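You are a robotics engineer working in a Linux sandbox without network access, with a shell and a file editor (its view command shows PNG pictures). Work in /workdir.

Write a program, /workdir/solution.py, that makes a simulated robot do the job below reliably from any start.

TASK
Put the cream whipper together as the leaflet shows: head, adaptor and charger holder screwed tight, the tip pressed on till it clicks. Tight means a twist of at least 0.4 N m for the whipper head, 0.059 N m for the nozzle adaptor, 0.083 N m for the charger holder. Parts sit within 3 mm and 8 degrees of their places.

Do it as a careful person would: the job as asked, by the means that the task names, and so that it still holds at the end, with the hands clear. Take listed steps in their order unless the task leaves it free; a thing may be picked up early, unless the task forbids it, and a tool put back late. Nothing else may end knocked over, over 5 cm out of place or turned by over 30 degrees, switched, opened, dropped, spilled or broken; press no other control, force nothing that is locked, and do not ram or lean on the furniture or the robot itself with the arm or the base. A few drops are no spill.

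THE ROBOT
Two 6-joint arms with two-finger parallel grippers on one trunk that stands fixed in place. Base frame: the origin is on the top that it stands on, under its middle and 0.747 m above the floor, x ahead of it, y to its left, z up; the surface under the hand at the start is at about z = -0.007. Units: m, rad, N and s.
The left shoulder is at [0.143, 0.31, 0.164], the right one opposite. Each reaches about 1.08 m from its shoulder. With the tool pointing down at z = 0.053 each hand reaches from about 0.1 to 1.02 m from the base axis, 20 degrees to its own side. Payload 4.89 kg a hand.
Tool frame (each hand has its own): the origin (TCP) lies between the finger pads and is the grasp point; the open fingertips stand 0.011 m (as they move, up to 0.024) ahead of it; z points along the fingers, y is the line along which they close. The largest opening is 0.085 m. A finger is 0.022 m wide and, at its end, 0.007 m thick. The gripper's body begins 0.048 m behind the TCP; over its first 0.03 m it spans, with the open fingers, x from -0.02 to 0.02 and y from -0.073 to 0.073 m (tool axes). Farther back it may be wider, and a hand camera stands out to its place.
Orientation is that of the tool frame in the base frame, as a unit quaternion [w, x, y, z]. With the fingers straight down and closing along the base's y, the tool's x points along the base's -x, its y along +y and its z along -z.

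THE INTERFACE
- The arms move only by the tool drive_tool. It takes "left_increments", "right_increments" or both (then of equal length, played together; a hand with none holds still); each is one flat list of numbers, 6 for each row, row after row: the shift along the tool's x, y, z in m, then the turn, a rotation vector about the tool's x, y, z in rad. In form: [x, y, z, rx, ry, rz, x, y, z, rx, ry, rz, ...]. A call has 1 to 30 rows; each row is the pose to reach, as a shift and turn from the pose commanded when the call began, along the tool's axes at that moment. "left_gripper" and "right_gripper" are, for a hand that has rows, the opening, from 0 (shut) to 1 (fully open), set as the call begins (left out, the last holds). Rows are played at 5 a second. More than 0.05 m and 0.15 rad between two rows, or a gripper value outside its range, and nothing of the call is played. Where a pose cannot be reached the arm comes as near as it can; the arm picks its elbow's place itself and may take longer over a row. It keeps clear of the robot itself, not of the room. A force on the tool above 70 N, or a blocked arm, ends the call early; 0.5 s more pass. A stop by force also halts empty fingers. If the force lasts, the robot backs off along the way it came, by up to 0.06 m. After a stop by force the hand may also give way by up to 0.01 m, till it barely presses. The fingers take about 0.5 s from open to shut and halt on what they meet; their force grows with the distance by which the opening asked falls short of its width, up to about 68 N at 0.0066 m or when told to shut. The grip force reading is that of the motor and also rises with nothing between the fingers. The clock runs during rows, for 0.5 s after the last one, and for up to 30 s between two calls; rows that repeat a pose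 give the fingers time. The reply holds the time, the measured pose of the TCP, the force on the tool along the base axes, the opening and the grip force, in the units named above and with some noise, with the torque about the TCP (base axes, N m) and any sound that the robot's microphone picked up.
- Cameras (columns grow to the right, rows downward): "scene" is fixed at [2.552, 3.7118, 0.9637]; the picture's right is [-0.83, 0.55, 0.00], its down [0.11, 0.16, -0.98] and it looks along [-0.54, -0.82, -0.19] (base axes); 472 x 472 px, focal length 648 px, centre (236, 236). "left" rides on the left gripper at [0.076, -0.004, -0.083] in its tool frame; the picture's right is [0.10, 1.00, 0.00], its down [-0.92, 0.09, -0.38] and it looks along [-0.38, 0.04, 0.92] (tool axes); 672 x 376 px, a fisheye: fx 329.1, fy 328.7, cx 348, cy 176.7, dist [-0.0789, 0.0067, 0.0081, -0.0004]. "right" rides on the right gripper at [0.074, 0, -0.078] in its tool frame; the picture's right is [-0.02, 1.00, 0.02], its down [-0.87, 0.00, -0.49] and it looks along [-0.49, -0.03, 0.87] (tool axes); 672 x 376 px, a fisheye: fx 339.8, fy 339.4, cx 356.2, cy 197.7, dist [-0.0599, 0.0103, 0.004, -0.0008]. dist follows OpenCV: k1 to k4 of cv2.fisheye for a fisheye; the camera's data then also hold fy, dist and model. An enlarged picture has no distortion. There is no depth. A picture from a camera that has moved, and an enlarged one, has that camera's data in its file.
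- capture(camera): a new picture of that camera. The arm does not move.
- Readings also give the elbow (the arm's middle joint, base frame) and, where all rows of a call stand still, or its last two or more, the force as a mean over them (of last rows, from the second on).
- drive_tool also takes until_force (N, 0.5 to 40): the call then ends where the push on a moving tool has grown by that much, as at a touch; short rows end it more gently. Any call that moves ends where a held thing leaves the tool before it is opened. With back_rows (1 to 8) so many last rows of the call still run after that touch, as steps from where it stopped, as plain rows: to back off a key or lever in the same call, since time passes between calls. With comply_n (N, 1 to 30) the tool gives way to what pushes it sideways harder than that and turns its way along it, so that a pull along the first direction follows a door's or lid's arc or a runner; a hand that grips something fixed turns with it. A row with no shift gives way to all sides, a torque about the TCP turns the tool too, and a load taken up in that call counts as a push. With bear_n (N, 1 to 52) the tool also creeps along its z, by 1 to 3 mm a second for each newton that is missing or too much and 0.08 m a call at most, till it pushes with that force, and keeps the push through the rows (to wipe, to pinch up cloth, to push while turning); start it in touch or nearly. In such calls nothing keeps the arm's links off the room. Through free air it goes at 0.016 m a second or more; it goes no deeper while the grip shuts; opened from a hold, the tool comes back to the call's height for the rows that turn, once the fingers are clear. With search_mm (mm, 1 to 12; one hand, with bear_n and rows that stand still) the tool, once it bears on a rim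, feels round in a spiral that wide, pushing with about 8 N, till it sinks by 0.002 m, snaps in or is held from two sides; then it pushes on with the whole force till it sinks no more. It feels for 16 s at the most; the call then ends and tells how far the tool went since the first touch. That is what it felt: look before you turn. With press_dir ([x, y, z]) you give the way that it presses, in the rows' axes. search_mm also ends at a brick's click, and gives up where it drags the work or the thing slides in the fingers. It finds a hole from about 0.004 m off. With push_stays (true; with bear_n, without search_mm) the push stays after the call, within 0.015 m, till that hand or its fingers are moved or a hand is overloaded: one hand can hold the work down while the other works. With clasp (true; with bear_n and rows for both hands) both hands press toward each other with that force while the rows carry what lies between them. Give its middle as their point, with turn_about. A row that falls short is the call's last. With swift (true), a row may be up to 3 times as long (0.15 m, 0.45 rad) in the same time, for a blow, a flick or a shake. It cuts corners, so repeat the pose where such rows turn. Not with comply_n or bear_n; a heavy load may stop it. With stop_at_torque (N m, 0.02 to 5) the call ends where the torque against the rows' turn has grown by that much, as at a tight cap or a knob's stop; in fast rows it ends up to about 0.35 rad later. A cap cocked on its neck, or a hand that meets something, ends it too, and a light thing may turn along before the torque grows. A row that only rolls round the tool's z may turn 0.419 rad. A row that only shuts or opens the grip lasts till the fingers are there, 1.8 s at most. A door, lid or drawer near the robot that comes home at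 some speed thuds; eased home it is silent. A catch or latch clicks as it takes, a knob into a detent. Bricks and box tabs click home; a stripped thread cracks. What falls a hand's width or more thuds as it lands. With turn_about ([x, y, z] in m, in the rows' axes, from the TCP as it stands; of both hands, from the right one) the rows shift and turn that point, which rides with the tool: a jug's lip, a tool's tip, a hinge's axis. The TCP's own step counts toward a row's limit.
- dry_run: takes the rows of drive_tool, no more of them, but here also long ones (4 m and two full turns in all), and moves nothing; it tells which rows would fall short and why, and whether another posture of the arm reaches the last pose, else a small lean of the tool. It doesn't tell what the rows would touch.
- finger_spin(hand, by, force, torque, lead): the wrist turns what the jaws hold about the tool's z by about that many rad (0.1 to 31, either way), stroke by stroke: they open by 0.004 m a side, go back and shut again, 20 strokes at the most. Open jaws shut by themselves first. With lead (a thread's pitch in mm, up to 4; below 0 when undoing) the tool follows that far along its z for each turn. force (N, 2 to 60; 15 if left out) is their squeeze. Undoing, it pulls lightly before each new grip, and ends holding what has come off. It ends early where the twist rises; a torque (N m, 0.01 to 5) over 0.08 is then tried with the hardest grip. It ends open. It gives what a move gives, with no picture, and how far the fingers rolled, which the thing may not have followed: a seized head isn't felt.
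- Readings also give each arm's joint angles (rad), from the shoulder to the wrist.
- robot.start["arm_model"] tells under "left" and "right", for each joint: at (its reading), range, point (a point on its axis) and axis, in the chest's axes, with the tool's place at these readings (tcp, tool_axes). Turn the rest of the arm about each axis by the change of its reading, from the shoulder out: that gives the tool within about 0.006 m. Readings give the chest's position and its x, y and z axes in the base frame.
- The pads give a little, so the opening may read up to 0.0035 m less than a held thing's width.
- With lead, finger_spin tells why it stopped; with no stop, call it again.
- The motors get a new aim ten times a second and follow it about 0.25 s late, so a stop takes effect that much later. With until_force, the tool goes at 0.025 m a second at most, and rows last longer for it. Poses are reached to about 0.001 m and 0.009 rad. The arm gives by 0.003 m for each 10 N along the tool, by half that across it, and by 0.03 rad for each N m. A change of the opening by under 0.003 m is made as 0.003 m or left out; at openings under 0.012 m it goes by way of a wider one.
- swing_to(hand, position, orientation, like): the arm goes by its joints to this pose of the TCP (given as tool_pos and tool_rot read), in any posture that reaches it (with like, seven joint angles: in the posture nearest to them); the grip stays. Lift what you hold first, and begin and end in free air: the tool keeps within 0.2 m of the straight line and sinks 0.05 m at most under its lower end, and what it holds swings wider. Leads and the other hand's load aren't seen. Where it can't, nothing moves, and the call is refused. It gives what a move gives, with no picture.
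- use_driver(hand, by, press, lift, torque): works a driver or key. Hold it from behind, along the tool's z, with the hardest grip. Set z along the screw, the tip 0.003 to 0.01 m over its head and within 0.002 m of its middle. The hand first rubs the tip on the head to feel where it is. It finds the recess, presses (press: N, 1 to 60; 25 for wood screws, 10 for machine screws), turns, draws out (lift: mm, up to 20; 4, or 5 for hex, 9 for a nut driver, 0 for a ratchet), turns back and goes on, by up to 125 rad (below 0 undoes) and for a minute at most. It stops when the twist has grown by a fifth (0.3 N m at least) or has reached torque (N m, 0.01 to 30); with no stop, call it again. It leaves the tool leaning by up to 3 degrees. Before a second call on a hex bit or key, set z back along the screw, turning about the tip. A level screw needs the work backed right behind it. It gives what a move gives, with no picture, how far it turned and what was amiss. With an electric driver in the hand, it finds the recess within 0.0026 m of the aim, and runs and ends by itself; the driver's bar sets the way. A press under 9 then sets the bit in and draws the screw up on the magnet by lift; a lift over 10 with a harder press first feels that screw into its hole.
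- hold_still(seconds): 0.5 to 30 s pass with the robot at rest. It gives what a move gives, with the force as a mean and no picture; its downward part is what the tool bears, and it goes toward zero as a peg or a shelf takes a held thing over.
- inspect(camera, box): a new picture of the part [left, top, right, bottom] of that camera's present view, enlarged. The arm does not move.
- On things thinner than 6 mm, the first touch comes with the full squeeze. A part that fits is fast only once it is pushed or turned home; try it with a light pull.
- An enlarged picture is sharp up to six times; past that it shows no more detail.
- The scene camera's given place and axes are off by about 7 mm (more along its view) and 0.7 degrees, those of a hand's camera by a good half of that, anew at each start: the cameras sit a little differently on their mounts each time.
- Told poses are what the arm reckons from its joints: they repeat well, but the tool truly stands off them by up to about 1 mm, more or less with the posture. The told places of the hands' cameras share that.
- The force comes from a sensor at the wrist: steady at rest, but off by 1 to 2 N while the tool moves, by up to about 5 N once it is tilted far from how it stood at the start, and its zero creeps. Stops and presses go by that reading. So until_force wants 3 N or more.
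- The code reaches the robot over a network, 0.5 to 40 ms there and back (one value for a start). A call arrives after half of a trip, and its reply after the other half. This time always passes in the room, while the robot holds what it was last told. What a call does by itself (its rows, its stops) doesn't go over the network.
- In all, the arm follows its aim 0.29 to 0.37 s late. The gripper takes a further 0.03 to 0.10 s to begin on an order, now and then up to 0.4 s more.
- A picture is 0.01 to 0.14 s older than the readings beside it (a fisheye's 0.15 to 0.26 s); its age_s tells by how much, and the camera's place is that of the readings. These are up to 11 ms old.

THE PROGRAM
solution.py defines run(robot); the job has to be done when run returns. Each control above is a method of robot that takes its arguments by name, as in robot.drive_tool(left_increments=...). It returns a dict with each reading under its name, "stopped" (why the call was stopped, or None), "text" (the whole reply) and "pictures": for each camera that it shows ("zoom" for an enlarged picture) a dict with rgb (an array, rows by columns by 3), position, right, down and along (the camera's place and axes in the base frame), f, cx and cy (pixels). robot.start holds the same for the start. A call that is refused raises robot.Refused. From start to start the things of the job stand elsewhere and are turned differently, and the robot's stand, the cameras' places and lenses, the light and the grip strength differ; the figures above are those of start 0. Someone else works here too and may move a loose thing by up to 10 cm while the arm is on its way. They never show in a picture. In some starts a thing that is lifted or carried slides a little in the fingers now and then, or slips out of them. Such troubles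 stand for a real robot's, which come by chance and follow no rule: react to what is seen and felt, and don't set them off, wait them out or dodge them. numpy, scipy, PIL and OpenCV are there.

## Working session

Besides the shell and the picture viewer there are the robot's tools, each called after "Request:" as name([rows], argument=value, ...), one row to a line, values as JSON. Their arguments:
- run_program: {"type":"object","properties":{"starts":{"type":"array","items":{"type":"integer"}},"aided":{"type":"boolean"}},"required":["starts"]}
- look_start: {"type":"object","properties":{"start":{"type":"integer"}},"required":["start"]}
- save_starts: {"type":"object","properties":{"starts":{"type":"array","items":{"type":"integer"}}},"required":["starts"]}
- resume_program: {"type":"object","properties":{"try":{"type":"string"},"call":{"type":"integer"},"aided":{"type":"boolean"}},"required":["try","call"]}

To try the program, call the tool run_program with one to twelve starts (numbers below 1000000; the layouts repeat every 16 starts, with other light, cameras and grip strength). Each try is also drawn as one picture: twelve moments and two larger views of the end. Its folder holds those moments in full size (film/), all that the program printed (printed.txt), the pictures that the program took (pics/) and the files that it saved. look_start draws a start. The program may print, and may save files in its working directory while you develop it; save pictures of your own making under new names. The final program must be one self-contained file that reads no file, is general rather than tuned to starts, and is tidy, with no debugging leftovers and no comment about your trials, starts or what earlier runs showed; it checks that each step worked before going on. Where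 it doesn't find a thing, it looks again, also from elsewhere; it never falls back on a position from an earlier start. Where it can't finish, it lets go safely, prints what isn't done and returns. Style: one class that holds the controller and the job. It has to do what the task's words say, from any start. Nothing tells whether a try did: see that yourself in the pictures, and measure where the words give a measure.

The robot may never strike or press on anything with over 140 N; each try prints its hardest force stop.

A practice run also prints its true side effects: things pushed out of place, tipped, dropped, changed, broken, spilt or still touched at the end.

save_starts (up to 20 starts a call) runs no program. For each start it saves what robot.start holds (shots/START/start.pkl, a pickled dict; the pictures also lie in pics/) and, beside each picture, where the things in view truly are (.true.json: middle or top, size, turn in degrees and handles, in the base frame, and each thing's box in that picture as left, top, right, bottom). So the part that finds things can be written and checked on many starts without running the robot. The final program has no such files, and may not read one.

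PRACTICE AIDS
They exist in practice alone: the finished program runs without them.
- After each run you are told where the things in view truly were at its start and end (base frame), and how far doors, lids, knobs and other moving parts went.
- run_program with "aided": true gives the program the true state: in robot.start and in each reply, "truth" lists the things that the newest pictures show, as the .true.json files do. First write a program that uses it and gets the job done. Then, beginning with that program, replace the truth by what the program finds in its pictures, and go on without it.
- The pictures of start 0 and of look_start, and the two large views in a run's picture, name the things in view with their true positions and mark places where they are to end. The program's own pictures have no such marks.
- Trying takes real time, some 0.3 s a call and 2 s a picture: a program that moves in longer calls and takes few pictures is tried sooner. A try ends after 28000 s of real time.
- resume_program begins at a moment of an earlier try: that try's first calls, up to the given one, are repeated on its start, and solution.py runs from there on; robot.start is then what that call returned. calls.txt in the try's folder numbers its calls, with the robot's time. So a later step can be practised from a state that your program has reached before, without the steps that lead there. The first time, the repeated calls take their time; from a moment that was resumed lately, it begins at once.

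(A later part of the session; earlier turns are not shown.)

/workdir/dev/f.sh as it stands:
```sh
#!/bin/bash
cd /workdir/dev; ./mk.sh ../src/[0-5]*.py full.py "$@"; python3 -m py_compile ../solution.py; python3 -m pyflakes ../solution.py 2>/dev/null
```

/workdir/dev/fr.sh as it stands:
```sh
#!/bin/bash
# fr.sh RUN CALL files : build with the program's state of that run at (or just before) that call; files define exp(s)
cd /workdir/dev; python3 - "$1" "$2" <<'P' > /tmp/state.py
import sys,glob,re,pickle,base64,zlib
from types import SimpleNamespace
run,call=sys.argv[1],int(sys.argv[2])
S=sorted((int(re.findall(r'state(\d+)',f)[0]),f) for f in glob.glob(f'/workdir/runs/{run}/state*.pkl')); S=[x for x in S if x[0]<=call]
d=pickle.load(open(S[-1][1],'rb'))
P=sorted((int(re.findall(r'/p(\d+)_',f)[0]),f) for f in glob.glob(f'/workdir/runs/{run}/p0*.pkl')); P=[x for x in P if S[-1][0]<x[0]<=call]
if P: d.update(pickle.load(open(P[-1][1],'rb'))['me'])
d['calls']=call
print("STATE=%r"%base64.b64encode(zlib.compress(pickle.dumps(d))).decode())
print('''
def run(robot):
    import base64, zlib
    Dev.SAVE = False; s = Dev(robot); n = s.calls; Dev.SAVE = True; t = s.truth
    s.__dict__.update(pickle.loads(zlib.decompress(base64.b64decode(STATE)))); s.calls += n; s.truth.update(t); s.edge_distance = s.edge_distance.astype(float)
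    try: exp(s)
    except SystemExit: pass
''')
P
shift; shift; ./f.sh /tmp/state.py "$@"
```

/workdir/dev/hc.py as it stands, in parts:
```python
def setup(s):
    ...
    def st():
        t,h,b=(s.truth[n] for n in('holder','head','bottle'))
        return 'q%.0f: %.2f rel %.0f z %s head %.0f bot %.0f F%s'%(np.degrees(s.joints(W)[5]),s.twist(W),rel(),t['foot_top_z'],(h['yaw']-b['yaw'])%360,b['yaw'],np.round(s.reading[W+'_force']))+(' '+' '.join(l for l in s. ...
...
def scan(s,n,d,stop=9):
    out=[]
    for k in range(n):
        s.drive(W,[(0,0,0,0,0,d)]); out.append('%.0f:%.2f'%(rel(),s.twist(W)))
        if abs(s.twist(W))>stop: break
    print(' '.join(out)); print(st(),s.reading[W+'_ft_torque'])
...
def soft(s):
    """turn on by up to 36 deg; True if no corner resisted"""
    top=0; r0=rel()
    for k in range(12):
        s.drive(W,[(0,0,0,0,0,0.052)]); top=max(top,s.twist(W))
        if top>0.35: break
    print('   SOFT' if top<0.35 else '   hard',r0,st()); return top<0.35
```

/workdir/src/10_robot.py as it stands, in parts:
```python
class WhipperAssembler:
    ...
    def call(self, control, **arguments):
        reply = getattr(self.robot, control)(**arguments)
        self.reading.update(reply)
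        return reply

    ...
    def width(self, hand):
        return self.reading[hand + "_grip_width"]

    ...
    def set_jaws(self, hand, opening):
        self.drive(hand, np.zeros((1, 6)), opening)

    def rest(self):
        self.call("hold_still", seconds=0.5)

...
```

```bash
cd /workdir && cat src/00_head.py src/10_robot.py
```

```text
"""Puts a cream whipper together with two arms: one steadies the bottle, the other fits the parts."""
import itertools
from types import SimpleNamespace

import cv2
import numpy as np
from scipy import ndimage
from scipy.spatial.transform import Rotation

MM = 0.001
UP = np.array([0.0, 0.0, 1.0])
HANDS = ("left", "right")
OTHER = {"left": "right", "right": "left"}

# The right arm; the left one is its mirror image.
MIRROR = {"left": np.array([1.0, -1.0, 1.0]), "right": np.ones(3)}
SHOULDER = np.array([0.06, -0.42, 0.164])
UPPER_ARM, FOREARM, WRIST_SIDE, WRIST_LINK, HAND_LENGTH = 0.425, 0.392, 0.134, 0.1, 0.2423
JOINT_LOW = np.array([-1.6, -1.5, 0.25, -1.05, 0.3, -2.98])
JOINT_HIGH = np.array([2.3, 1.85, 2.78, 4.65, 2.84, 2.98])
OPEN = 0.085
JAW_PLAY = 0.012
STAND_OFF = 0.055
HOLD_HEIGHT, HOLD_SHORT = 0.072, 0.012
LOOKOUT = np.array([0.24, -0.15, 0.38])
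PICTURE = np.array([672, 376])
ATTEMPTS = 10

# The cells of the maps that are made of the table.
CELL = 0.004
MAP = np.dstack(np.meshgrid(np.arange(-0.5, 0.9, CELL), np.arange(-0.84, 0.84, CELL), [0.0], indexing="ij"))

# Half sections of the round things, upright as they go on the whipper: (radius, height) in mm.
# All sizes share one scale, which is measured.
PROFILES = {
    "bottle": [(0, 0), (28.5, 0), (28.5, 95), (27.6, 101), (22, 107.5), (22, 122), (19.2, 122), (19.2, 20), (0, 20)],
    "gasket": [(14.03, 0), (17.6, 0), (18.3, 6.5), (22, 6.5), (22, 9.4), (14.03, 9.4)],
    "head": [(23, 0), (27.1, 0), (27.1, 23.5), (24.9, 26.5), (0, 26.5), (0, 18), (23, 18)],
    "piston": [(0, 0), (2.9, 0), (3.65, 0.9), (3.65, 10), (5.72, 10), (5.72, 20.7), (4.9, 21.7), (1.85, 21.7),
               (1.85, 19), (0, 19)],
    "adaptor": [(6.9, 0), (8.7, 0), (9.5, 0.9), (9.5, 28.1), (8.7, 29), (4.05, 29), (4.05, 37.2), (3.3, 38), (2, 38),
                (2, 26), (6.9, 26)],
    "charger": [(0, 0), (3.3, 0), (3.95, 0.7), (3.95, 11.3), (6.7, 15), (8.45, 20), (8.45, 51.5), (7.3, 56.2),
                (4, 59.9), (0, 61)],
    "holder": [(9.6, 0), (12.35, 0), (12.35, 64), (11.3, 69.3), (7, 72), (0, 72), (0, 66), (9.6, 62)],
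    "tip": [(5.2, 0), (7.55, 0), (7.55, 13.3), (6.8, 17), (8, 24.7), (7.65, 31), (5.2, 39.6), (3.6, 39.6), (4.2, 1.2)],
    "valve port": [(0, 26), (6.2, 26), (6.2, 37), (5.67, 39.65), (4.8, 39.65), (4.1, 38), (4.1, 28), (0, 28)],
    "gas port": [(0, 26), (9, 26), (9, 35), (8.3, 37.8), (5.9, 37.8), (4.4, 35.8), (4.4, 27), (0, 27)],
    "lever": [(0, 0), (3.8, 0), (3.8, 15.5), (0, 15.5)],
}
PARTS = ("bottle", "gasket", "head", "piston", "adaptor", "charger", "holder", "tip")
PORTS = {"valve port": -16.05, "gas port": 15.05}
LEVER = np.array([(0, 13, 28.5), (0, 28, 29.5), (0, 40.5, 21), (0, 47.3, 5.3)])

# How much of a part's outline must be found for it to count as seen.
LEAST_FIT = {"bottle": 0.2, "gasket": 0.3, "head": 0.2, "piston": 0.17, "adaptor": 0.17, "charger": 0.17,
             "holder": 0.17, "tip": 0.17}

# Heights on a part in mm: the lowest that the fingertips may come, and the band that the pads can hold.
GRIPS = {"bottle": (77, 70, 96), "gasket": (4.3, 3, 9.4), "head": (6, 0, 23.5), "piston": (13, 10, 20.7),
         "adaptor": (13, 1, 28), "charger": (34, 20, 51.5), "holder": (44, 30, 64), "tip": (17, 20, 33)}

# What a part goes on, and in mm from that: its axis' offset, and the heights of its foot where it
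# can first touch, where it rests by itself, and where it is home.
SEATS = {"gasket": ("bottle", 0, 122, 120, 115.5), "head": ("bottle", 0, 125, 119, 110.4),
         "piston": ("head", -16.05, 39.7, 29.6, 29.6), "adaptor": ("head", -16.05, 51.3, 32.5, 26),
         "charger": ("head", 15.05, 37.8, 25.6, 25.6), "holder": ("head", 15.05, 86.6, 33.5, 27.4),
         "tip": ("head", -16.05, 64, 60, 56)}

# The twist in N m from which a part counts as tight.
TWISTS = {"head": 0.4, "adaptor": 0.059, "holder": 0.083}

# How far from upright, in degrees, a part may be put down on the table, the best first.
TILTS = {"bottle": (0, 90), "gasket": (0, 30, 60, 75, 85), "head": (0, 20, 40, 90), "piston": (90, 0),
         "adaptor": (0, 90), "charger": (90, 0), "holder": (0, 90), "tip": (0, 90)}


def unit(v):
    return np.asarray(v, float) / np.linalg.norm(v, axis=-1, keepdims=True)


def heading(angle):
    return np.stack([np.cos(angle), np.sin(angle), np.zeros_like(angle, dtype=float)], -1)


def pose(position, z=UP, x=(1.0, 0.0, 0.0)):
    """Frames at a position with the given z axis and an x axis as near to x as can be."""
    position, z, x = np.broadcast_arrays(np.asarray(position, float), unit(z), np.asarray(x, float))
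    y = unit(np.cross(z, x))
    frames = np.zeros(z.shape[:-1] + (4, 4))
    frames[..., :3, :] = np.stack([np.cross(y, z), y, z, position], -1)
    frames[..., 3, 3] = 1
    return frames


def motion(shift=(0, 0, 0), turn=(0, 0, 0)):
    frame = np.eye(4)
    frame[:3, :3] = Rotation.from_rotvec(turn).as_matrix()
    frame[:3, 3] = shift
    return frame


def step_between(a, b):
    """The shift and turn that lead from frame a to frame b, along the axes of a."""
    change = np.linalg.inv(a) @ b
    return np.concatenate([change[..., :3, 3], Rotation.from_matrix(change[..., :3, :3]).as_rotvec()], -1)


def shifted(frame, shift):
    frame = frame.copy()
    frame[..., :3, 3] += shift
    return frame


def placed(frame, points):
    return np.asarray(points, float) @ frame[:3, :3].T + frame[:3, 3]


def seen_from(frame, points):
    return (np.asarray(points, float) - frame[:3, 3]) @ frame[:3, :3]


def grid(*axes):
    return np.stack(np.meshgrid(*axes, indexing="ij"), -1).reshape(-1, len(axes)).astype(float)


def plan_distance(points, a, b):
    """Seen from above, how far points are from each of the lines from a to b."""
    offsets, spans = (points - a[:, None])[..., :2], (b - a)[:, None, :2]
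    part = np.clip(np.sum(offsets * spans, 2) / (np.sum(spans * spans, 2) + 1e-12), 0, 1)
    return np.linalg.norm(offsets - part[..., None] * spans, axis=2)


def beads(a, b, radius):
    """Balls (x, y, z, radius) that fill a rod from a to b."""
    count = int(np.linalg.norm(np.subtract(b, a)) / radius * 1.5) + 2
    return np.column_stack([np.linspace(a, b, count), np.full(count, radius)])


class WhipperAssembler:
    """The controller and the job."""

    def __init__(self, robot):
        self.robot = robot
        self.reading = dict(robot.start)
        self.held = {hand: None for hand in HANDS}
        self.worker = self.helper = self.hold = self.site = None
        self.parts, self.last_seen = {}, {}
        self.fitted = {"bottle": np.eye(4)}
        self.random = np.random.default_rng(0)
        self.variety = 0.0
        self.scale = 1.05
        self.table = -0.005
        self.edge_distance = np.zeros(MAP.shape[:2])
        self.walls = []
        self.leaflet = np.zeros((0, 4))
        self.clutter = np.zeros((0, 4))
        self.lens, self.told_mount, self.mount, self.table_tone = {}, {}, {}, {}
        self.sections = {name: self.section(profile) for name, profile in PROFILES.items()}
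        for hand in HANDS:
            picture = robot.start["pictures"].get(hand) or self.call("capture", camera=hand)["pictures"][hand]
            self.lens[hand] = {key: picture[key] for key in ("f", "fy", "cx", "cy", "dist") if key in picture}
            camera = pose(picture["position"], picture["along"], picture["right"])
            self.told_mount[hand] = self.mount[hand] = np.linalg.inv(self.tool(hand)) @ camera

    # ------------------------------------------------------------------ readings and plain moves

    def call(self, control, **arguments):
        reply = getattr(self.robot, control)(**arguments)
        self.reading.update(reply)
        return reply

    def tool(self, hand):
        turn = Rotation.from_quat(np.roll(self.reading[hand + "_tool_rot"], -1))
        return motion(self.reading[hand + "_tool_pos"], turn.as_rotvec())

    def joints(self, hand):
        return np.delete(self.reading[hand + "_joint angles"], 2)

    def width(self, hand):
        return self.reading[hand + "_grip_width"]

    def twist(self, hand):
        return self.reading[hand + "_ft_torque"][2]

    @staticmethod
    def roll_left(hand, q):
        """How far a wrist can still turn clockwise."""
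        return JOINT_HIGH[5] - q[..., 5] * MIRROR[hand][1]

    def drive(self, hand, rows, opening=None, **options):
        options[hand + "_increments"] = np.round(rows, 6).ravel().tolist()
        if opening is not None:
            options[hand + "_gripper"] = float(np.clip(opening / OPEN, 0, 1))
        return self.call("drive_tool", **options)

    def set_jaws(self, hand, opening):
        self.drive(hand, np.zeros((1, 6)), opening)

    def rest(self):
        self.call("hold_still", seconds=0.5)

    def slide(self, hand, goal, speed=0.1, **options):
        """Moves the tool along a straight line."""
        step = step_between(self.tool(hand), goal)
        count = max(np.linalg.norm(step[:3]) * 5 / speed, np.linalg.norm(step[3:]) / 0.13)
        count = int(np.clip(np.ceil(count), 1, 30))
        return self.drive(hand, np.outer(np.arange(1, count + 1) / count, step), **options)

    def lower(self, hand, distance, speed=0.1, **options):
        return self.slide(hand, shifted(self.tool(hand), -UP * distance), speed, **options)

    def withdraw(self, hand, shift):
        """Moves an empty hand away; a call ends early where the fingers part from a thing."""
        goal = shifted(self.tool(hand), shift)
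        for _ in range(2):
            if not self.slide(hand, goal)["stopped"]:
                break

    def touch(self, hand, distance, speed=0.012):
        """Lowers the tool until it meets something; tells whether it did."""
        return bool(self.lower(hand, distance, speed, until_force=4)["stopped"])

    def press(self, hand, force, rows=8, **options):
        """Bears straight down."""
        way = (-UP @ self.tool(hand)[:3, :3]).tolist()
        return self.drive(hand, np.zeros((rows, 6)), bear_n=force, press_dir=way, **options)

    def align(self, hand, goal, tolerance=0.35 * MM):
        """Moves along a straight line and takes out what the arm leaves over sideways."""
        if self.slide(hand, goal)["stopped"] or np.linalg.norm((goal - self.tool(hand))[:3, 3]) > 3 * MM:
            raise RuntimeError(f"the {hand} hand did not get there")
        for _ in range(6):
            tool = self.tool(hand)
            miss = (goal - tool)[:3, 3] * [1, 1, 0]
            if np.linalg.norm(miss) < tolerance:
                break
            self.drive(hand, [np.r_[0.7 * miss @ tool[:3, :3], 0, 0, 0]] * 2)
            tolerance += 0.04 * MM

    def turn(self, hand, centre, angle, sink=0.0, **options):
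        """Turns the tool clockwise about the vertical through a point."""
        tool = self.tool(hand)
        down, count = -UP @ tool[:3, :3], int(np.ceil(abs(angle) / 0.1))
        rows = np.outer(np.arange(1, count + 1) / count, np.r_[down * sink, down * angle])
        return self.drive(hand, rows, turn_about=seen_from(tool, centre).tolist(), **options)

    def follow(self, hand, route):
        """Plays a finely sampled route of joint angles as rows."""
        frames = self.skeleton(hand, route)[0]
        steps = step_between(frames[:-1], frames[1:])
        effort = np.max([np.linalg.norm(steps[:, :3], axis=1) / 0.04, np.linalg.norm(steps[:, 3:], axis=1) / 0.11,
                         np.abs(np.diff(route, axis=0)).max(1) / 0.15], axis=0)
        effort = np.concatenate([[0], np.cumsum(effort + 1e-9)])
        marks = np.linspace(0, effort[-1], int(np.ceil(effort[-1])) + 1)[1:]
        frames = self.skeleton(hand, np.column_stack([np.interp(marks, effort, q) for q in route.T]))[0]
        for first in range(0, len(frames), 18):
            chunk = frames[first:first + 18]
            reply = self.drive(hand, step_between(self.tool(hand), chunk))
            if reply["stopped"] or np.linalg.norm(self.tool(hand)[:3, 3] - chunk[-1, :3, 3]) > 0.008:
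                raise RuntimeError(f"the {hand} arm did not get through")

    # ------------------------------------------------------------------ the arms' geometry

    @staticmethod
    def skeleton(hand, q):
        """Tool frames and links (start, end, radius) for rows of joint angles."""
        q = np.atleast_2d(q)
        ahead, side = heading(q[:, 0]), heading(q[:, 0] + np.pi / 2)

        def leaning(angle):
            return np.sin(angle)[:, None] * ahead + np.cos(angle)[:, None] * UP

        pitch = q[:, 1] + q[:, 2] - q[:, 3]
        shoulder = np.tile(SHOULDER, (len(q), 1))
        elbow = shoulder + UPPER_ARM * leaning(q[:, 1])
        wrist = elbow + FOREARM * leaning(q[:, 1] + q[:, 2])
        link = leaning(pitch + np.pi / 2)
        knuckle = wrist + WRIST_SIDE * side
        centre = knuckle + WRIST_LINK * link
        z = np.sin(q[:, 4:5]) * leaning(pitch + np.pi) + np.cos(q[:, 4:5]) * side
        x = -link * np.cos(q[:, 5:]) - np.cross(z, link) * np.sin(q[:, 5:])
        links = [(shoulder - 0.12 * UP, shoulder + 0.02 * UP, 0.066),
                 (shoulder + 0.04 * side, shoulder + 0.158 * side, 0.062),
                 (shoulder + 0.138 * side, elbow + 0.138 * side, 0.052),
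                 (elbow + 0.01 * side, elbow + 0.155 * side, 0.06),
                 (elbow + 0.007 * side, wrist + 0.007 * side, 0.041),
                 (wrist - 0.018 * side, knuckle, 0.042),
                 (knuckle - 0.022 * link, centre, 0.042),
                 (centre - 0.022 * z, centre + 0.12 * z, 0.042)]
        mirror = MIRROR[hand]
        frames = pose((centre + HAND_LENGTH * z) * mirror, z * mirror, x * mirror)
        return frames, [(a * mirror, b * mirror, radius) for a, b, radius in links]

    @staticmethod
    def solve(hand, frames, flip=1):
        """Joint angles for tool frames, with the wrist flipped if flip is -1; NaN where they are hard to reach."""
        frames = np.reshape(frames, (-1, 4, 4))
        x, z, position = (frames[:, :3, column] * MIRROR[hand] for column in (0, 2, 3))
        centre = position - HAND_LENGTH * z - SHOULDER
        radius = np.hypot(centre[:, 0], centre[:, 1])
        with np.errstate(invalid="ignore"):
            base = np.arctan2(centre[:, 1], centre[:, 0]) - np.arcsin(WRIST_SIDE / radius)
            ahead, side = heading(base), heading(base + np.pi / 2)
            pitch = np.arctan2(-flip * np.sum(z * ahead, 1), -flip * z[:, 2])
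            link = np.cos(pitch)[:, None] * ahead - np.sin(pitch)[:, None] * UP
            wrist = centre - WRIST_LINK * link
            out, up = np.sum(wrist * ahead, 1), wrist[:, 2]
            elbow = np.arccos((out ** 2 + up ** 2 - UPPER_ARM ** 2 - FOREARM ** 2) / (2 * UPPER_ARM * FOREARM))
            lift = np.arctan2(out, up) - np.arctan2(FOREARM * np.sin(elbow), UPPER_ARM + FOREARM * np.cos(elbow))
            roll = np.arctan2(-np.sum(x * np.cross(z, link), 1), -np.sum(x * link, 1))
            q = np.column_stack([base, lift, elbow, lift + elbow - pitch, np.arccos(np.sum(z * side, 1)), roll])
            q[~(np.all((q >= JOINT_LOW) & (q <= JOINT_HIGH), 1) & (radius > 0.17))] = np.nan
        q[:, 4] *= flip
        return q

    @staticmethod
    def fingertip(opening):
        """How far the fingertips stand ahead of the tool's origin."""
        return np.sqrt(0.0572 ** 2 - (opening / 2 - 0.0055) ** 2) - 0.0323

    def hand_boxes(self, hand, opening, closed=None):
        """The hand as boxes (low corner, high corner), with the fingers anywhere from opening to closed."""
        closed = opening if closed is None else closed
        inner, outer = closed / 2, opening / 2
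        near, far = self.fingertip(opening), self.fingertip(closed)
        finger = np.array([[(-0.011, inner, near - 0.038), (0.011, outer + 0.0075, far)],
                           [(-0.008, inner, near - 0.038), (0.008, outer + 0.014, far - 0.004)],
                           [(-0.0135, inner, near - 0.055), (0.0135, outer + 0.031, far - 0.041)],
                           [(-0.0195, inner + 0.003, near - 0.065), (0.0195, outer + 0.016, far - 0.038)]])
        twin = np.sort(finger * [1, -1, 1], axis=1)
        camera = placed(self.mount[hand], (0, 0, -0.016))
        body = [[(-0.02, -0.074, -0.1), (0.02, 0.074, -0.048)],
                [(-0.038, -0.044, -0.13), (0.038, 0.044, -0.1)],
                [(-0.056, -0.018, -0.124), (-0.03, 0.018, -0.085)],
                [camera - 0.018, camera + 0.018]]
        return np.concatenate([finger, twin, body])

    def arm_balls(self, hand, q=None, opening=None):
        frames, links = self.skeleton(hand, self.joints(hand) if q is None else q)
        balls = [beads(a[0], b[0], radius + 0.012) for a, b, radius in links]
        for low, high in self.hand_boxes(hand, self.width(hand) if opening is None else opening):
            radius = min(0.012, np.min(high - low) / 2)
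            axes = [np.linspace(a + radius, b - radius, int((b - a) / 0.02) + 1) for a, b in zip(low, high)]
            points = placed(frames[0], grid(*axes))
            balls.append(np.column_stack([points, np.full(len(points), radius + 0.004)]))
        return np.vstack(balls)

    def profile(self, name):
        return np.array(PROFILES[name]) * MM * self.scale

    def radius(self, name):
        return self.profile(name)[:, 0].max()

    def length(self, name):
        return self.profile(name)[:, 1].max()

    def middle(self, name, frame):
        return placed(frame, UP * self.length(name) / 2)

    def part_balls(self, name, frame):
        radius, length = self.radius(name), self.length(name)
        if radius < 0.018:
            balls = beads(UP * radius * 0.5, UP * (length - radius * 0.6), radius * 1.05)
        else:
            small = min(length / 2, 0.01)
            heights = np.linspace(small, length - small, int(length / 0.012) + 1)
            radii = np.where(heights > 0.108 * self.scale, self.radius("gasket"), radius) - small
            ring = heading(np.arange(14) * np.pi / 7)
            balls = np.array([(*(r * way + h * UP), small * 1.1) for r, h in zip(radii, heights) for way in ring])
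        if name == "head":
            extras = [beads(a, b, 5) for a, b in zip(LEVER, LEVER[1:])] + [[(x, 0, 32, 10)] for x in PORTS.values()]
            balls = np.vstack([balls, np.vstack(extras) * MM * self.scale])
        return np.column_stack([placed(frame, balls[:, :3]), balls[:, 3]])

    @staticmethod
    def mast():
        return np.vstack([beads((0, 0, 0), (0, 0, 0.03), 0.057), beads((0, 0, 0.08), (-0.09, 0, 0.1), 0.048),
                          beads((-0.04, 0, 0.1), (-0.13, 0, 0.85), 0.05)])

    def surroundings(self, without=()):
        """Balls that fill all that stands on the table, but for the arms and the named parts."""
        carried = [grip.name for grip in self.held.values() if grip and grip.carried]
        balls = [self.leaflet, self.clutter, self.mast()]
        balls += [self.part_balls(name, frame) for name, frame in self.parts.items()
                  if name not in without and name not in carried]
        return np.vstack(balls)

    def obstacles(self, hand, without=()):
        return np.vstack([self.surroundings(without), self.arm_balls(OTHER[hand])])

    def floor(self, points):
        """The height of the table, or of an arm's foot plate, under points."""
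        on_plate = (np.abs(points[..., 0] - SHOULDER[0]) < 0.093) & (np.abs(np.abs(points[..., 1]) + SHOULDER[1]) < 0.093)
        return self.table + 0.012 * on_plate

    def clearance(self, hand, q, balls, opening=None, closed=None, load=None, table_slack=0.0):
        """The room that is left round an arm for each row of joint angles, up to 0.05 m; below 0 it touches."""
        q = np.atleast_2d(q)
        result = np.full(len(q), -1.0)
        valid = ~np.isnan(q[:, 0])
        if not valid.any():
            return result
        frames, links = self.skeleton(hand, q[valid])
        boxes = self.hand_boxes(hand, self.width(hand) if opening is None else opening, closed)
        centres, radii = balls[:, :3], balls[:, 3]
        squares = np.sum(centres ** 2, 1)

        def to_base(points):
            return np.einsum("nij,kj->nki", frames[:, :3, :3], points) + frames[:, None, :3, 3]

        def squared_distance(a):
            return np.maximum(squares - 2 * a @ centres.T + np.sum(a * a, 1)[:, None], 0)

        corners = np.vstack([grid(*box.T) for box in boxes])
        slack, corners = table_slack * (corners[:, 2] > 0), to_base(corners)
        gaps = [np.full(len(frames), 0.05), (corners[..., 2] - self.floor(corners) + slack).min(1)]
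        gaps += [distance - (corners @ normal).max(1) for normal, distance in self.walls]
        for a, b, radius in links[1:]:
            span = np.linalg.norm(b[0] - a[0])
            along = (b - a) @ centres.T / span - np.sum(a * (b - a), 1)[:, None] / span
            nearest = np.clip(along, 0, span)
            distance = np.sqrt(np.maximum(squared_distance(a) - nearest * (2 * along - nearest), 0))
            gaps.append((distance - radii).min(1) - radius - 0.006)
            gaps.append(np.minimum(a[:, 2], b[:, 2]) - radius - self.table - 0.015)
            gaps += [d - np.maximum(a @ normal, b @ normal) - radius for normal, d in self.walls]
        outer = np.concatenate([corners] + [np.stack([a, (a + b) / 2, b], 1) for a, b, _ in links[5:]], 1)
        padding = np.r_[np.full(corners.shape[1], 0.015), np.full(9, 0.055)]
        for index, (a, b, radius) in enumerate(links[:5]):
            count = corners.shape[1] if index == 4 else len(padding)
            offset, span = outer[:, :count] - a[:, None], (b - a)[:, None]
            part = np.clip(np.sum(offset * span, 2) / np.sum(span * span, 2), 0, 1)
            gaps.append((np.linalg.norm(offset - part[..., None] * span, axis=2) - padding[:count]).min(1) - radius)
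        gap = np.min(gaps, 0)
        rows, near = np.nonzero(squared_distance(to_base([(0.02, 0, -0.06)])[:, 0]) < (radii + 0.15) ** 2)
        local = np.einsum("nji,nj->ni", frames[rows, :3, :3], centres[near] - frames[rows, :3, 3])
        for low, high in boxes:
            np.minimum.at(gap, rows, np.linalg.norm(local - np.clip(local, low, high), axis=1) - radii[near])
        if load is not None:
            for point, radius in zip(to_base(load[:, :3]).transpose(1, 0, 2), load[:, 3]):
                gap = np.minimum(gap, (np.sqrt(squared_distance(point)) - radii).min(1) - radius)
                gap = np.minimum(gap, point[:, 2] - radius - self.floor(point) + table_slack)
        result[valid] = gap
        return result

    def load(self, hand):
        grip = self.held[hand]
        return self.part_balls(grip.name, grip.frame) if grip else None

    # ------------------------------------------------------------------ routes

    @staticmethod
    def joint_line(a, b):
        return np.linspace(a, b, int(np.max(np.abs(b - a) * [1, 1, 1, 0.5, 0.5, 0.3]) / 0.025) + 2)

    def straight_line(self, hand, q, shift):
        steps = np.linspace(0, 1, int(np.linalg.norm(shift) / 0.012) + 2)[1:, None] * shift
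        frames = shifted(np.tile(self.skeleton(hand, q)[0], (len(steps), 1, 1)), steps)
        return np.vstack([q, self.solve(hand, frames, np.sign(q[4]))])

    def plan(self, hand, goal, low=False):
        """A free route to the goal's joint angles: up, across and down; None if there is none."""
        start, balls, load = self.joints(hand), self.obstacles(hand), self.load(hand)
        ends = self.skeleton(hand, [start, goal])[0]
        room = self.clearance(hand, [start, goal], balls, load=load)
        if room[1] < 0:
            return None

        def leg(end, height):
            line = self.straight_line(hand, (start, goal)[end], UP * max(height - ends[end, 2, 3], 0))
            free = self.clearance(hand, line, balls, load=load) >= min(room[end], 0.004) - 0.001
            return line[:max(np.argmin(np.append(free, False)), 1)]

        lowest = ends[:, 2, 3].min() if low else max(ends[:, 2, 3].min(), self.table + 0.17)
        legs = [(leg(0, lowest + extra), leg(1, lowest + extra)) for extra in (0, 0.05, 0.1, 0.16, 0.24, 0.34)]
        random = np.random.default_rng(0)
        for wanted, detours in ((0.02, 0), (0.008, 0), (0.008, 25), (0.002, 25)):
            for _, (up, down) in itertools.product(range(max(detours, 1)), legs):
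                via = (up[-1] + down[-1]) / 2
                if detours:
                    via += random.normal(size=6) * [0.4, 0.35, 0.35, 0, 0, 0.5]
                    via[3] += via[1] + via[2] - (up[-1] + down[-1])[1:3].sum() / 2
                    if np.any(via < JOINT_LOW) or np.any(via > JOINT_HIGH):
                        continue
                across = np.vstack([self.joint_line(up[-1], via), self.joint_line(via, down[-1])])
                if self.clearance(hand, across[3::6], balls, load=load).min() < min(room[0], 0) - 0.001:
                    continue
                gap = self.clearance(hand, across, balls, load=load)
                ramp = np.arange(len(gap)) * 0.0005 - 0.002
                if np.all(gap >= np.minimum(wanted, np.minimum(gap[0] + ramp, gap[-1] + ramp[::-1]))):
                    return np.vstack([up, across, down[::-1]])
        return None

    def travel(self, hand, goal, low=False):
        """Takes the arm to a tool frame or to joint angles; False if no free route leads there."""
        goal = self.solve(hand, goal)[0] if np.ndim(goal) == 2 else goal
        route = None if np.isnan(goal[0]) else self.plan(hand, goal, low)
        if route is not None:
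            self.follow(hand, route)
        return route is not None

    def go(self, hand, goal, low=False):
        if not self.travel(hand, goal, low):
            raise RuntimeError(f"the {hand} arm found no free way")

    def parking(self, hand):
        """A posture with the arm drawn up and aside."""
        postures = np.array([(base, -0.2, 0.95, 0.75, np.pi / 2, 0.0) for base in (-0.3, 0.0, 0.3, 0.6)])
        return postures[np.argmax(np.minimum(self.clearance(hand, postures, self.surroundings(), OPEN), 0.03))]

    def park(self, hand):
        posture = self.parking(hand)
        if not self.held[hand] and np.abs(self.joints(hand) - posture).max() > 0.03:
            self.travel(hand, posture)

    def standing_by(self, hand):
        """Balls that fill an arm as it stands while the other one works."""
        return self.arm_balls(hand, None if self.held[hand] else self.parking(hand))
```

```bash
cd /workdir && cat src/45_act.py src/50_job.py
```

```text
    # ------------------------------------------------------------------ taking and putting down

    def grasp(self, hand, name, carried=False):
        """Shuts the jaws on a part and checks that it is between them."""
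        self.set_jaws(hand, 0)
        tool, width, wanted = self.tool(hand), self.width(hand), 2 * self.radius(name)
        if not (0.008 if name == "gasket" else wanted - 5 * MM) < width < wanted + 3 * MM:
            self.set_jaws(hand, max(width, wanted) + JAW_PLAY)
            self.forget(name)
            raise RuntimeError(f"the {name} is not between the fingers")
        frame = np.linalg.inv(tool) @ (self.gripped(name, tool) if name == "gasket" else self.parts[name])
        if carried:
            frame = pose(frame[:3, 3] * [1, 0, 1], frame[:3, 2] * [1, 0, 1], frame[:3, 0])
        self.held[hand] = SimpleNamespace(name=name, frame=frame, width=width, pick=tool, carried=carried)

    def release(self, hand):
        """Opens the jaws and lifts them clear of the part."""
        name, frame = self.held[hand].name, self.tool(hand) @ self.held[hand].frame
        self.set_jaws(hand, 2 * self.radius(name) + JAW_PLAY)
        self.held[hand] = None
        self.note(name, frame)
        self.withdraw(hand, UP * self.hover(name))

    def measure_grip(self, hand):
        """Sees how a carried part sits in the fingers; gives how far its foot is from where it was thought to be."""
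        grip = self.held[hand]
        view = self.zoom_on(hand, grip.name, self.tool(hand) @ grip.frame)
        if abs(self.width(hand) - grip.width) > 4 * MM:
            raise RuntimeError(f"the {grip.name} has left the fingers")
        before, pivot = view.tool @ grip.frame, view.tool @ motion(UP * 0.015)
        spread = np.array([MM, 0.4 * MM, MM, 0.01, 0.05, 0.03 if grip.name == "head" else 0.01, 0])
        squash = self.width(hand) / 2 / self.radius("gasket") if grip.name == "gasket" else 1.0
        frame, quality, _ = self.fit_part([view], grip.name, before, pivot, spread, squash)
        slid = self.fit_part([view], grip.name, before, pivot, spread * [3, 1, 3, 1, 3, 1, 0], squash)
        if slid[1] > 1.15 * quality:
            frame, quality, _ = slid
        if quality < LEAST_FIT[grip.name]:
            raise RuntimeError(f"the {grip.name} can't be made out in the fingers")
        grip.frame = np.linalg.inv(view.tool) @ frame
        return np.linalg.norm((frame - before)[:3, 3])

    def take(self, hand, name, pick):
        width, grip = 2 * self.radius(name), np.linalg.inv(self.parts[name]) @ pick
        self.park(OTHER[hand])
        self.set_jaws(hand, width + 2 * JAW_PLAY)
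        self.go(hand, shifted(pick, UP * self.hover(name)))
        self.sight(hand, name)
        pick = self.parts[name] @ grip
        self.set_jaws(hand, width + JAW_PLAY)
        self.align(hand, shifted(pick, UP * (self.hover(name) - 0.012)), 0.7 * MM)
        self.lower(hand, (self.tool(hand) - pick)[2, 3], 0.025, until_force=6)
        if (self.tool(hand) - pick)[2, 3] > 3 * MM:
            self.forget(name)
            raise RuntimeError(f"the fingers met something above the {name}")
        self.grasp(hand, name, carried=True)
        self.lower(hand, -self.hover(name))
        self.measure_grip(hand)

    def put_down(self, hand, frame):
        """Puts the carried part down on the table in a given frame."""
        grip = self.held[hand]
        self.go(hand, shifted(frame, UP * 0.03) @ np.linalg.inv(grip.frame))
        self.measure_grip(hand)
        self.align(hand, shifted(frame, UP * 0.008) @ np.linalg.inv(grip.frame), 2 * MM)
        self.touch(hand, 0.012, 0.008)
        self.release(hand)
        self.forget(grip.name)

    def relocate(self, name, spots=None):
        """Moves a part to one of the spots, or to where it is easier to take, and finds it there."""
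        if spots is None:
            spots, room = self.free_spots(np.vstack([self.surroundings([name]), self.helping_arm()]))
            reach = [np.linalg.norm((spots - SHOULDER * MIRROR[hand])[:, :2], axis=1) for hand in HANDS]
            merit = np.minimum(room, 0.14) - 0.2 * np.maximum(np.abs(np.array(reach) - 0.58).max(0), 0.08)
            spots = spots[np.argsort(-merit - self.random.normal(size=len(spots)) * (0.005 + 0.03 * self.variety))[:8]]
        move = self.choose_move(name, spots, [hand for hand in HANDS if not self.held[hand]])
        if not move and self.steadied():
            self.let_go()
            move = self.choose_move(name, spots, HANDS)
        if not move:
            raise RuntimeError(f"no hand can take the {name}")
        hand, pick, place = move
        frame = place @ np.linalg.inv(pick) @ self.parts[name]
        self.take(hand, name, pick)
        self.put_down(hand, frame)
        self.locate(name)

    def locate(self, name):
        if name not in self.parts and not self.search(name):
            self.let_go()
            raise RuntimeError(f"the {name} is nowhere to be seen")

    # ------------------------------------------------------------------ steadying the bottle

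    def steadied(self):
        return self.helper is not None and self.held[self.helper] is not None and not self.held[self.helper].carried

    def helping_arm(self):
        """Balls that fill the helping arm while it steadies the bottle."""
        if self.hold is None:
            return np.zeros((0, 4))
        return self.arm_balls(self.helper, self.hold, 2 * self.radius("bottle"))

    def top_part(self):
        return "head" if "head" in self.fitted else "bottle"

    def arrange(self):
        """Sees to it that the bottle stands where one hand can steady it and the other can work on it."""
        def in_place():
            frame = self.parts["bottle"]
            return self.site is not None and frame[2, 2] > 0.99 and np.linalg.norm(frame[:3, 3] - self.site) < 0.008

        self.locate("bottle")
        for _ in range(4):
            if self.steadied() or in_place():
                return
            self.hold = self.site = None
            found = self.choose_site()
            if len(self.fitted) > 1 and not found:
                break
            if not in_place():
                self.relocate("bottle", self.site[None] if found else None)
        raise RuntimeError("the bottle can't be steadied")

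    def steady(self):
        if self.steadied():
            return
        hand = self.helper
        self.park(self.worker)
        self.set_jaws(hand, OPEN)
        hold = self.skeleton(hand, self.hold)[0][0]
        self.go(hand, self.straight_line(hand, self.hold, -hold[:3, 2] * STAND_OFF)[-1])
        hold = shifted(hold, (self.parts["bottle"][:3, 3] - self.site) * [1, 1, 0])
        self.sight(hand, self.top_part())
        self.align(hand, hold @ motion(-UP * (STAND_OFF - 0.005)), MM)
        try:
            self.align(hand, hold, MM)
            self.grasp(hand, "bottle")
        except RuntimeError:
            self.set_jaws(hand, OPEN)
            self.withdraw(hand, -hold[:3, 2] * STAND_OFF)
            raise

    def let_go(self):
        if self.steadied():
            self.park(self.worker)
            self.set_jaws(self.helper, OPEN)
            self.held[self.helper] = None
            self.withdraw(self.helper, -self.tool(self.helper)[:3, 2] * STAND_OFF)

    # ------------------------------------------------------------------ fitting the parts

    def foot_above(self, hand, stage):
        grip = self.held[hand]
        return (self.tool(hand) @ grip.frame)[2, 3] - self.seat(grip.name, stage)[2]

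    def set_on(self, name):
        """Carries the part in the working hand to its seat and lowers it as far as it goes."""
        hand, grip = self.worker, self.held[self.worker]
        for _ in range(4):
            score, place = self.choose_place(hand, name, grip.frame, self.joints(hand), self.helping_arm())
            if score == -np.inf:
                raise RuntimeError(f"the {name} can't be set on in this grip")
            self.go(hand, shifted(place, self.seat(name, 0) - self.seat(name, 1) + UP * 0.02), low=True)
            if self.measure_grip(hand) < 2 * MM:
                break
        frame = pose(self.seat(name, 0) + UP * 0.005, UP, (self.tool(hand) @ grip.frame)[:3, 0])
        self.align(hand, frame @ np.linalg.inv(grip.frame))
        self.touch(hand, self.foot_above(hand, 2) + 2 * MM)
        slack = (8 if name in ("adaptor", "holder") else 2) * MM
        if self.foot_above(hand, 1) > slack:
            self.press(hand, 10 if name in TWISTS else 20, search_mm=3)
        if abs(self.width(hand) - grip.width) > 4 * MM or self.foot_above(hand, 0) > -MM:
            raise RuntimeError(f"the {name} did not go on")
        grip.carried = False
        self.note(name, self.tool(hand) @ grip.frame)

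    def come_over(self, name, height, opening, closed, turning=False):
        """Brings the working hand, pointing down, over a part on the whipper.

        Gives how far it has to go down for the fingertips to be at a height on the part.
        """
        hand, frame = self.worker, self.parts[name]
        foot = np.r_[self.seat(name, 1)[:2], frame[2, 3]]
        frames = pose(foot + UP * (height + self.fingertip(closed)), -UP, heading(np.radians(np.arange(0, 360, 5))))
        q = self.solve(hand, frames)
        room = self.clearance(hand, q, self.obstacles(hand, [name, "bottle", "gasket"]), opening, closed)
        if name == "head":
            room[np.abs(frames[:, :3, 1] @ frame[:3, 1]) > 0.65] = -1
        ease = self.roll_left(hand, q) if turning else -np.abs(q - self.joints(hand))[:, 5]
        best = np.argmax(100 * np.minimum(room, 0.006) + 0.1 * np.nan_to_num(ease))
        if room[best] < -MM:
            raise RuntimeError(f"there is no room above the {name}")
        drop = self.length("valve port" if name == "head" else name) - height + 0.008
        self.set_jaws(hand, opening)
        self.go(hand, shifted(frames[best], UP * (drop + 0.014)), low=True)
        self.align(hand, shifted(frames[best], UP * drop), 0.35 * MM if turning else 0.7 * MM)
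        return (self.tool(hand) - frames[best])[2, 3]

    def reach_round(self, name):
        """Puts the open fingers round a part on the whipper from above, with the wrist wound back."""
        hand, width = self.worker, 2 * self.radius(name)
        if self.held[hand]:
            self.release(hand)
        self.parts[name][2, 3] = min(self.parts[name][2, 3], self.seat(name, 1)[2])
        height = (GRIPS[name][0] + 1) * MM * self.scale
        drop = self.come_over(name, height, width + JAW_PLAY, width, turning=True)
        if self.lower(hand, drop, 0.025, until_force=6)["stopped"]:
            self.forget(name)
            raise RuntimeError(f"the fingers met something above the {name}")

    def wind_down(self, name):
        """Screws a part down in long strokes until the twist rises."""
        hand = self.worker
        for _ in range(16):
            if not self.held[hand] or self.roll_left(hand, self.joints(hand)) < 0.5:
                self.reach_round(name)
                self.grasp(hand, name)
            angle = min(self.roll_left(hand, self.joints(hand)), 2.99)
            if self.turn(hand, self.seat(name, 1), angle, 0.39 * MM * self.scale * angle, stop_at_torque=0.3)["stopped"]:
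                break
        self.reach_round(name)

    def spin_down(self, name):
        """Spins a light part down between the fingers until the twist rises."""
        hand = self.worker
        self.reach_round(name)
        self.grasp(hand, name)
        self.call("finger_spin", hand=hand, by=26, force=15, torque=0.1, lead=2.0 * self.scale)
        self.note(name, self.tool(hand) @ self.held[hand].frame)
        self.held[hand] = None
        if self.roll_left(hand, self.joints(hand)) < 0.7:
            self.turn(hand, self.tool(hand)[:3, 3], -1.2)

    def tighten(self, name):
        """Twists the part between the fingers a little at a time, well past tight; gives the twist that it took."""
        hand, twists = self.worker, [0.0]
        self.rest()
        unloaded = self.twist(hand)
        self.grasp(hand, name)
        for _ in range(25):
            self.drive(hand, [(0, 0, 0, 0, 0, 0.02)] * 3)
            twists.append(self.twist(hand) - unloaded)
            if min(twists[-2:]) > max(1.6 * TWISTS[name], TWISTS[name] + 0.07):
                break
        self.release(hand)
        return sorted(twists)[-2]

    def feel_top(self, name, force=0):
        """Finds a part's height with the fingertips on its top, after pushing it with a force."""
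        hand = self.worker
        opening = 0.03 * self.scale if name == "gasket" else 0.0
        self.come_over(name, self.length(name), opening, opening)
        to_foot = self.fingertip(opening) + self.length(name)
        touched = self.touch(hand, self.tool(hand)[2, 3] - to_foot - self.seat(name, 2)[2] + 5 * MM)
        if touched and force:
            self.press(hand, force)
        foot = np.r_[self.seat(name, 2)[:2], self.tool(hand)[2, 3] - to_foot]
        self.withdraw(hand, UP * 0.04)
        self.note(name, pose(foot))
        if not touched:
            self.forget(name)
            raise RuntimeError(f"the {name} is not on its seat")

    def fasten(self, name):
        """Screws or pushes a part home and checks that it got there."""
        hand = self.worker
        if name in TWISTS:
            (self.wind_down if name == "head" else self.spin_down)(name)
            twist = self.tighten(name)
            (self.measure if name == "head" else self.feel_top)(name)
            if twist < 1.2 * TWISTS[name]:
                raise RuntimeError(f"the {name} is not tight")
        else:
            if self.held[hand]:
                self.release(hand)
            self.feel_top(name, 10 if name == "charger" else 50)
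        if abs(self.parts[name][2, 3] - self.seat(name, 2)[2]) > (6 if name == "holder" else 2.5) * MM:
            raise RuntimeError(f"the {name} is not home")
        self.fitted[name] = np.linalg.inv(self.parts["bottle"]) @ self.parts[name]

    # ------------------------------------------------------------------ the job

    def calibrate(self, hand):
        """Learns how a camera sits on its hand and how it shows the table; gives its views all round."""
        self.set_jaws(hand, OPEN)
        pads = [self.zoom(hand, placed(self.tool(hand), (0, y, -0.005)), 0.028) for y in (-0.046, 0.046)]
        self.mount[hand], _ = self.fit_mount(pads)
        self.table_tone.pop(hand, None)
        views = self.look_round(hand, LOOKOUT * MIRROR[hand])
        tones = []
        for view in views:
            pixels = self.project(view, grid(np.arange(0.1, 0.4, 0.01), np.arange(-0.3, 0.3, 0.01), [self.table]))
            tones.append(self.sample(view.tone, pixels)[self.sample(view.clear.astype(np.float32), pixels, 0) > 0.9])
        self.table_tone[hand] = np.median(np.vstack(tones), 0)
        for view in views:
            self.balance(view)
        return views

    def feel_table(self, views):
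        """Finds the table's height with the fingertips, at a bare spot."""
        spots, room = self.free_spots(self.surroundings())
        room = np.minimum(room, self.on_map(ndimage.distance_transform_edt(self.bare_map(views) > 0.5) * CELL, spots))
        spots = spots[np.argsort(0.1 * np.linalg.norm(spots - (0.35, 0, 0), axis=1) - np.minimum(room, 0.06))[:20]]
        for spot, hand in itertools.product(spots, HANDS):
            q = self.solve(hand, pose(spot + UP * 0.045, -UP, heading(np.arange(12) * np.pi / 6)))
            free = self.clearance(hand, q, np.vstack([self.surroundings(), self.standing_by(OTHER[hand])]), 0.0) > 0.02
            if free.any():
                self.park(OTHER[hand])
                self.set_jaws(hand, 0)
                self.go(hand, min(q[free], key=lambda posture: np.abs(posture - self.joints(hand)).max()))
                touched = self.touch(hand, 0.04)
                height = self.tool(hand)[2, 3] - self.fingertip(0.0)
                self.withdraw(hand, UP * 0.05)
                if touched:
                    self.table = height
                    return
        raise RuntimeError("the table was not felt")

    def survey(self):
        """Finds the room's fixed things and all the parts."""
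        for hand in HANDS:
            self.withdraw(hand, UP * max(LOOKOUT[2] - 0.01 - self.tool(hand)[2, 3], 0))
        for hand in sorted(HANDS, key=lambda hand: -self.tool(hand)[1, 3] * MIRROR[hand][1]):
            self.go(hand, pose(LOOKOUT * MIRROR[hand], -UP, (-1, 0, 0)))
        views = [view for hand in HANDS for view in self.calibrate(hand)]
        self.find_table(views, self.find_leaflet(views))
        self.rule_out(views, self.leaflet)
        self.parts = {}
        self.clutter = np.vstack([self.part_balls("bottle", pose(point)) for point in self.sightings("bottle", views)[:2]])
        self.feel_table(views)
        for name in ("gasket", "piston", "adaptor", "charger", "bottle", "holder", "tip", "head"):
            if name == "bottle":
                self.clutter = self.clutter[:0]
            if self.find(name, views) or self.search(name):
                self.rule_out(views, self.part_balls(name, self.parts[name]))
            elif name in ("gasket", "bottle"):
                raise RuntimeError(f"the {name} is nowhere to be seen")
        self.find_clutter(views)

    def bring(self, name):
        """Takes a part to its seat, by way of another place or attitude if it can't be taken as it lies."""
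        for _ in range(4):
            pick = self.choose_pick(self.worker, name, self.helping_arm())
            if pick is not None:
                self.steady()
                self.measure(self.top_part())
                self.take(self.worker, name, pick)
                return self.set_on(name)
            self.relocate(name)
        raise RuntimeError(f"no grip takes the {name} to its seat")

    def add(self, name):
        self.arrange()
        self.locate(name)
        if not self.on_seat(name):
            self.bring(name)
        elif not self.steadied():
            self.steady()
            self.measure(self.top_part())
        self.fasten(name)

    def recover(self):
        """After a mishap, puts back what is still carried and lifts the working hands clear."""
        self.rest()
        for hand, grip in self.held.items():
            if hand == self.helper and self.steadied():
                continue
            if grip and abs(self.width(hand) - grip.width) > 4 * MM:
                self.held[hand] = None
                self.note(grip.name, self.tool(hand) @ grip.frame)
                self.forget(grip.name)
            elif grip and grip.carried:
                self.lower(hand, -0.07)
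                self.go(hand, shifted(grip.pick, UP * 0.04))
                self.touch(hand, 0.04, 0.02)
                self.release(hand)
                self.forget(grip.name)
            elif grip:
                self.release(hand)
            if self.clearance(hand, self.joints(hand), self.surroundings())[0] < 0.03 and self.tool(hand)[2, 3] < 0.3:
                self.withdraw(hand, UP * 0.06)

    def persist(self, step, *arguments):
        """Tries a step until it has worked, each time a little differently; tells whether it did."""
        for attempt in range(ATTEMPTS):
            self.variety = 0.06 * attempt
            try:
                if attempt:
                    self.recover()
                step(*arguments)
                return True
            except Exception as error:
                self.report(error)
        return False

    @staticmethod
    def report(error):
        print(f"Setback: {error}")

    def clear_away(self):
        self.recover()
        self.let_go()
        for hand in HANDS:
            self.park(hand)

    def assemble(self):
        if self.persist(self.survey):
            all(self.persist(self.add, name) for name in PARTS[1:])
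        self.persist(self.clear_away)
        missing = [name for name in PARTS if name not in self.fitted]
        print(f"Not done: {', '.join(missing)} not fitted." if missing else "The whipper is put together.")


def run(robot):
    WhipperAssembler(robot).assemble()
```

```bash
cd /workdir && cat > dev/h13.py <<'E'
def exp(s):
    setup(s); print(st(),s.width(W))
    s.set_jaws(W,0.038); print('released',st()); s.rest(); print('rest',st())
    s.set_jaws(W,0); print('regrip',st()); scan(s,6,-0.03); soft(s)
    for k in range(3):
        scan(s,3,0.06)
        s.set_jaws(W,0.038); print('released',st()); s.call('hold_still',seconds=3)
        s.set_jaws(W,0); print('regrip',st()); soft(s)
E
dev/fr.sh 041_start1 555 hc.py h13.py; sed -n '625,640p' runs/052_start1/calls.txt | cut -c1-260; tail -12 runs/052_start1/printed.txt
```

```text
625 1142.7 s drive_tool
626 1143.5 s drive_tool
627 1144.7 s drive_tool
628 1145.5 s drive_tool
629 1146.3 s drive_tool
630 1147.1 s drive_tool
631 1149.1 s drive_tool
632 1150.1 s drive_tool
633 1152.3 s drive_tool
634 1153.1 s drive_tool
635 1154.1 s drive_tool
636 1154.9 s drive_tool
637 1155.7 s drive_tool
638 1156.5 s drive_tool
639 1157.3 s drive_tool
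640 1158.1 s drive_tool
  spin 164 at 0.41 -> 4 | q-8: 0.90 rel 291 z [0.15, 0.226] head 79 bot 150 F[-1.  0.  0.] 
   hard 300.0 q154: 0.57 rel 293 z [0.15, 0.226] head 78 bot 151 F[-1. -0.  1.] 
full fast
  spin 164 at 0.41 -> 1 | q-10: 0.85 rel 292 z [0.15, 0.226] head 78 bot 150 F[-0. -0. -0.] 
294:0.30 297:0.02 301:-0.02
q0: -0.02 rel 301 z [0.15, 0.226] head 78 bot 152 F[-1.  1.  1.]  [-0.07, -0.13, -0.02]
   hard 301.0 q-8: 0.38 rel 294 z [0.15, 0.226] head 78 bot 151 F[-1.  0.  1.] 
rewind
   hard 299.0 q154: 0.58 rel 293 z [0.15, 0.226] head 78 bot 151 F[-2.  0.  1.] 
full fast + rewind
  spin 164 at 0.41 -> 2 | q-10: 0.87 rel 291 z [0.15, 0.226] head 78 bot 150 F[-1. -1.  0.] 
   SOFT 295.0 q126: -0.05 rel 259 z [0.149, 0.226] head 78 bot 152 F[-4. -1.  1.] 
```

Request:
resume_program(try="052_start1", call=631, aided=true)

```text
start 1: the program ran to its end; ended at 1221 s after 78 calls; force stops 0; side effects: whipper bottle is still touched; whipper holder is still touched; picture: runs/054_start1/film.png
truly, at the start (base frame, m): whipper bottle middle [0.195, 0.161, 0.063], turned 116.0 degrees; head gasket middle [0.233, 0.067, 0.002], turned -128.0 degrees; valve piston middle [0.311, 0.137, 0.009], turned -35.0 degrees; gas charger middle [0.202, 0.001, 0.03], turned 1.0 degrees; whipper head middle [0.356, 0.236, 0.019], turned 43.0 degrees; nozzle adaptor middle [0.471, 0.062, 0.008], turned 171.0 degrees; charger holder middle [0.459, 0.143, 0.011], turned -126.0 degrees; piping tip middle [0.246, -0.069, 0.006], turned 174.0 degrees; leaflet middle [0.646, 0.035, 0.126], turned -94.0 degrees; grey drying board middle [0.357, -0.152, 0.005], turned -72.0 degrees
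truly, at the end (base frame, m): whipper bottle middle [0.453, -0.111, 0.063], turned 152.0 degrees; whipper head middle [0.462, -0.119, 0.137], turned -130.0 degrees; nozzle adaptor middle [0.464, -0.098, 0.164], turned -112.0 degrees; charger holder middle [0.442, -0.123, 0.187], turned 1.0 degrees; piping tip middle [0.246, -0.069, 0.006], turned 174.0 degrees; grey drying board middle [0.357, -0.152, 0.005], turned -72.0 degrees; leaflet middle [0.646, 0.035, 0.126], turned -94.0 degrees
q-10: 0.87 rel 291 z [0.15, 0.226] head 78 bot 150 F[-1. -1.  0.]  0.0262
released q-12: -0.01 rel 295 z [0.15, 0.226] head 77 bot 152 F[-1.  0.  0.] 
rest q-12: -0.01 rel 296 z [0.15, 0.226] head 77 bot 152 F[-1.  0.  1.] 
regrip q-12: 0.00 rel 296 z [0.15, 0.226] head 77 bot 152 F[-2. -1.  1.] 
297:0.00 299:-0.01 301:-0.02 303:-0.02 305:-0.02 306:-0.02
q-2: -0.02 rel 306 z [0.15, 0.226] head 77 bot 152 F[-0.  1.  0.]  [-0.13, -0.09, -0.02]
   SOFT 306.0 q-37: -0.01 rel 270 z [0.149, 0.226] head 78 bot 152 F[-3. -2.  1.] 
267:0.01 265:0.02 261:0.07
q-47: 0.07 rel 261 z [0.149, 0.226] head 77 bot 152 F[-4. -2.  1.]  [-0.07, 0.21, 0.07]
released q-47: -0.01 rel 262 z [0.149, 0.226] head 77 bot 152 F[-0.  0.  0.] 
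regrip q-47: 0.00 rel 261 z [0.149, 0.226] head 78 bot 152 F[-2.  0.  0.] 
   SOFT 261.0 q-84: 0.00 rel 225 z [0.149, 0.226] head 78 bot 152 F[-6. -0.  1.] 
222:0.00 219:-0.01 215:-0.01
q-94: -0.01 rel 215 z [0.149, 0.226] head 78 bot 152 F[-6. -1.  1.]  [-0.06, 0.31, -0.01]
released q-94: -0.01 rel 216 z [0.149, 0.226] head 77 bot 152 F[-1.  0.  0.] 
regrip q-94: -0.02 rel 215 z [0.149, 0.226] head 78 bot 152 F[-2.  1.  1.] 
   SOFT 215.0 q-130: -0.01 rel 180 z [0.149, 0.226] head 78 bot 152 F[-4.  2.  1.] 
176:0.02 173:0.03 169:-0.04
q-140: -0.04 rel 169 z [0.149, 0.226] head 78 bot 152 F[-4.  2.  1.]  [0.18, 0.25, -0.04]
released q-140: -0.02 rel 168 z [0.149, 0.226] head 78 bot 152 F[-1. -0. -0.] 
regrip q-140: -0.01 rel 167 z [0.149, 0.226] head 78 bot 152 F[-0.  0.  1.] 
   SOFT 167.0 q-175: -0.01 rel 131 z [0.149, 0.226] head 78 bot 152 F[-2.  1.  0.]
```

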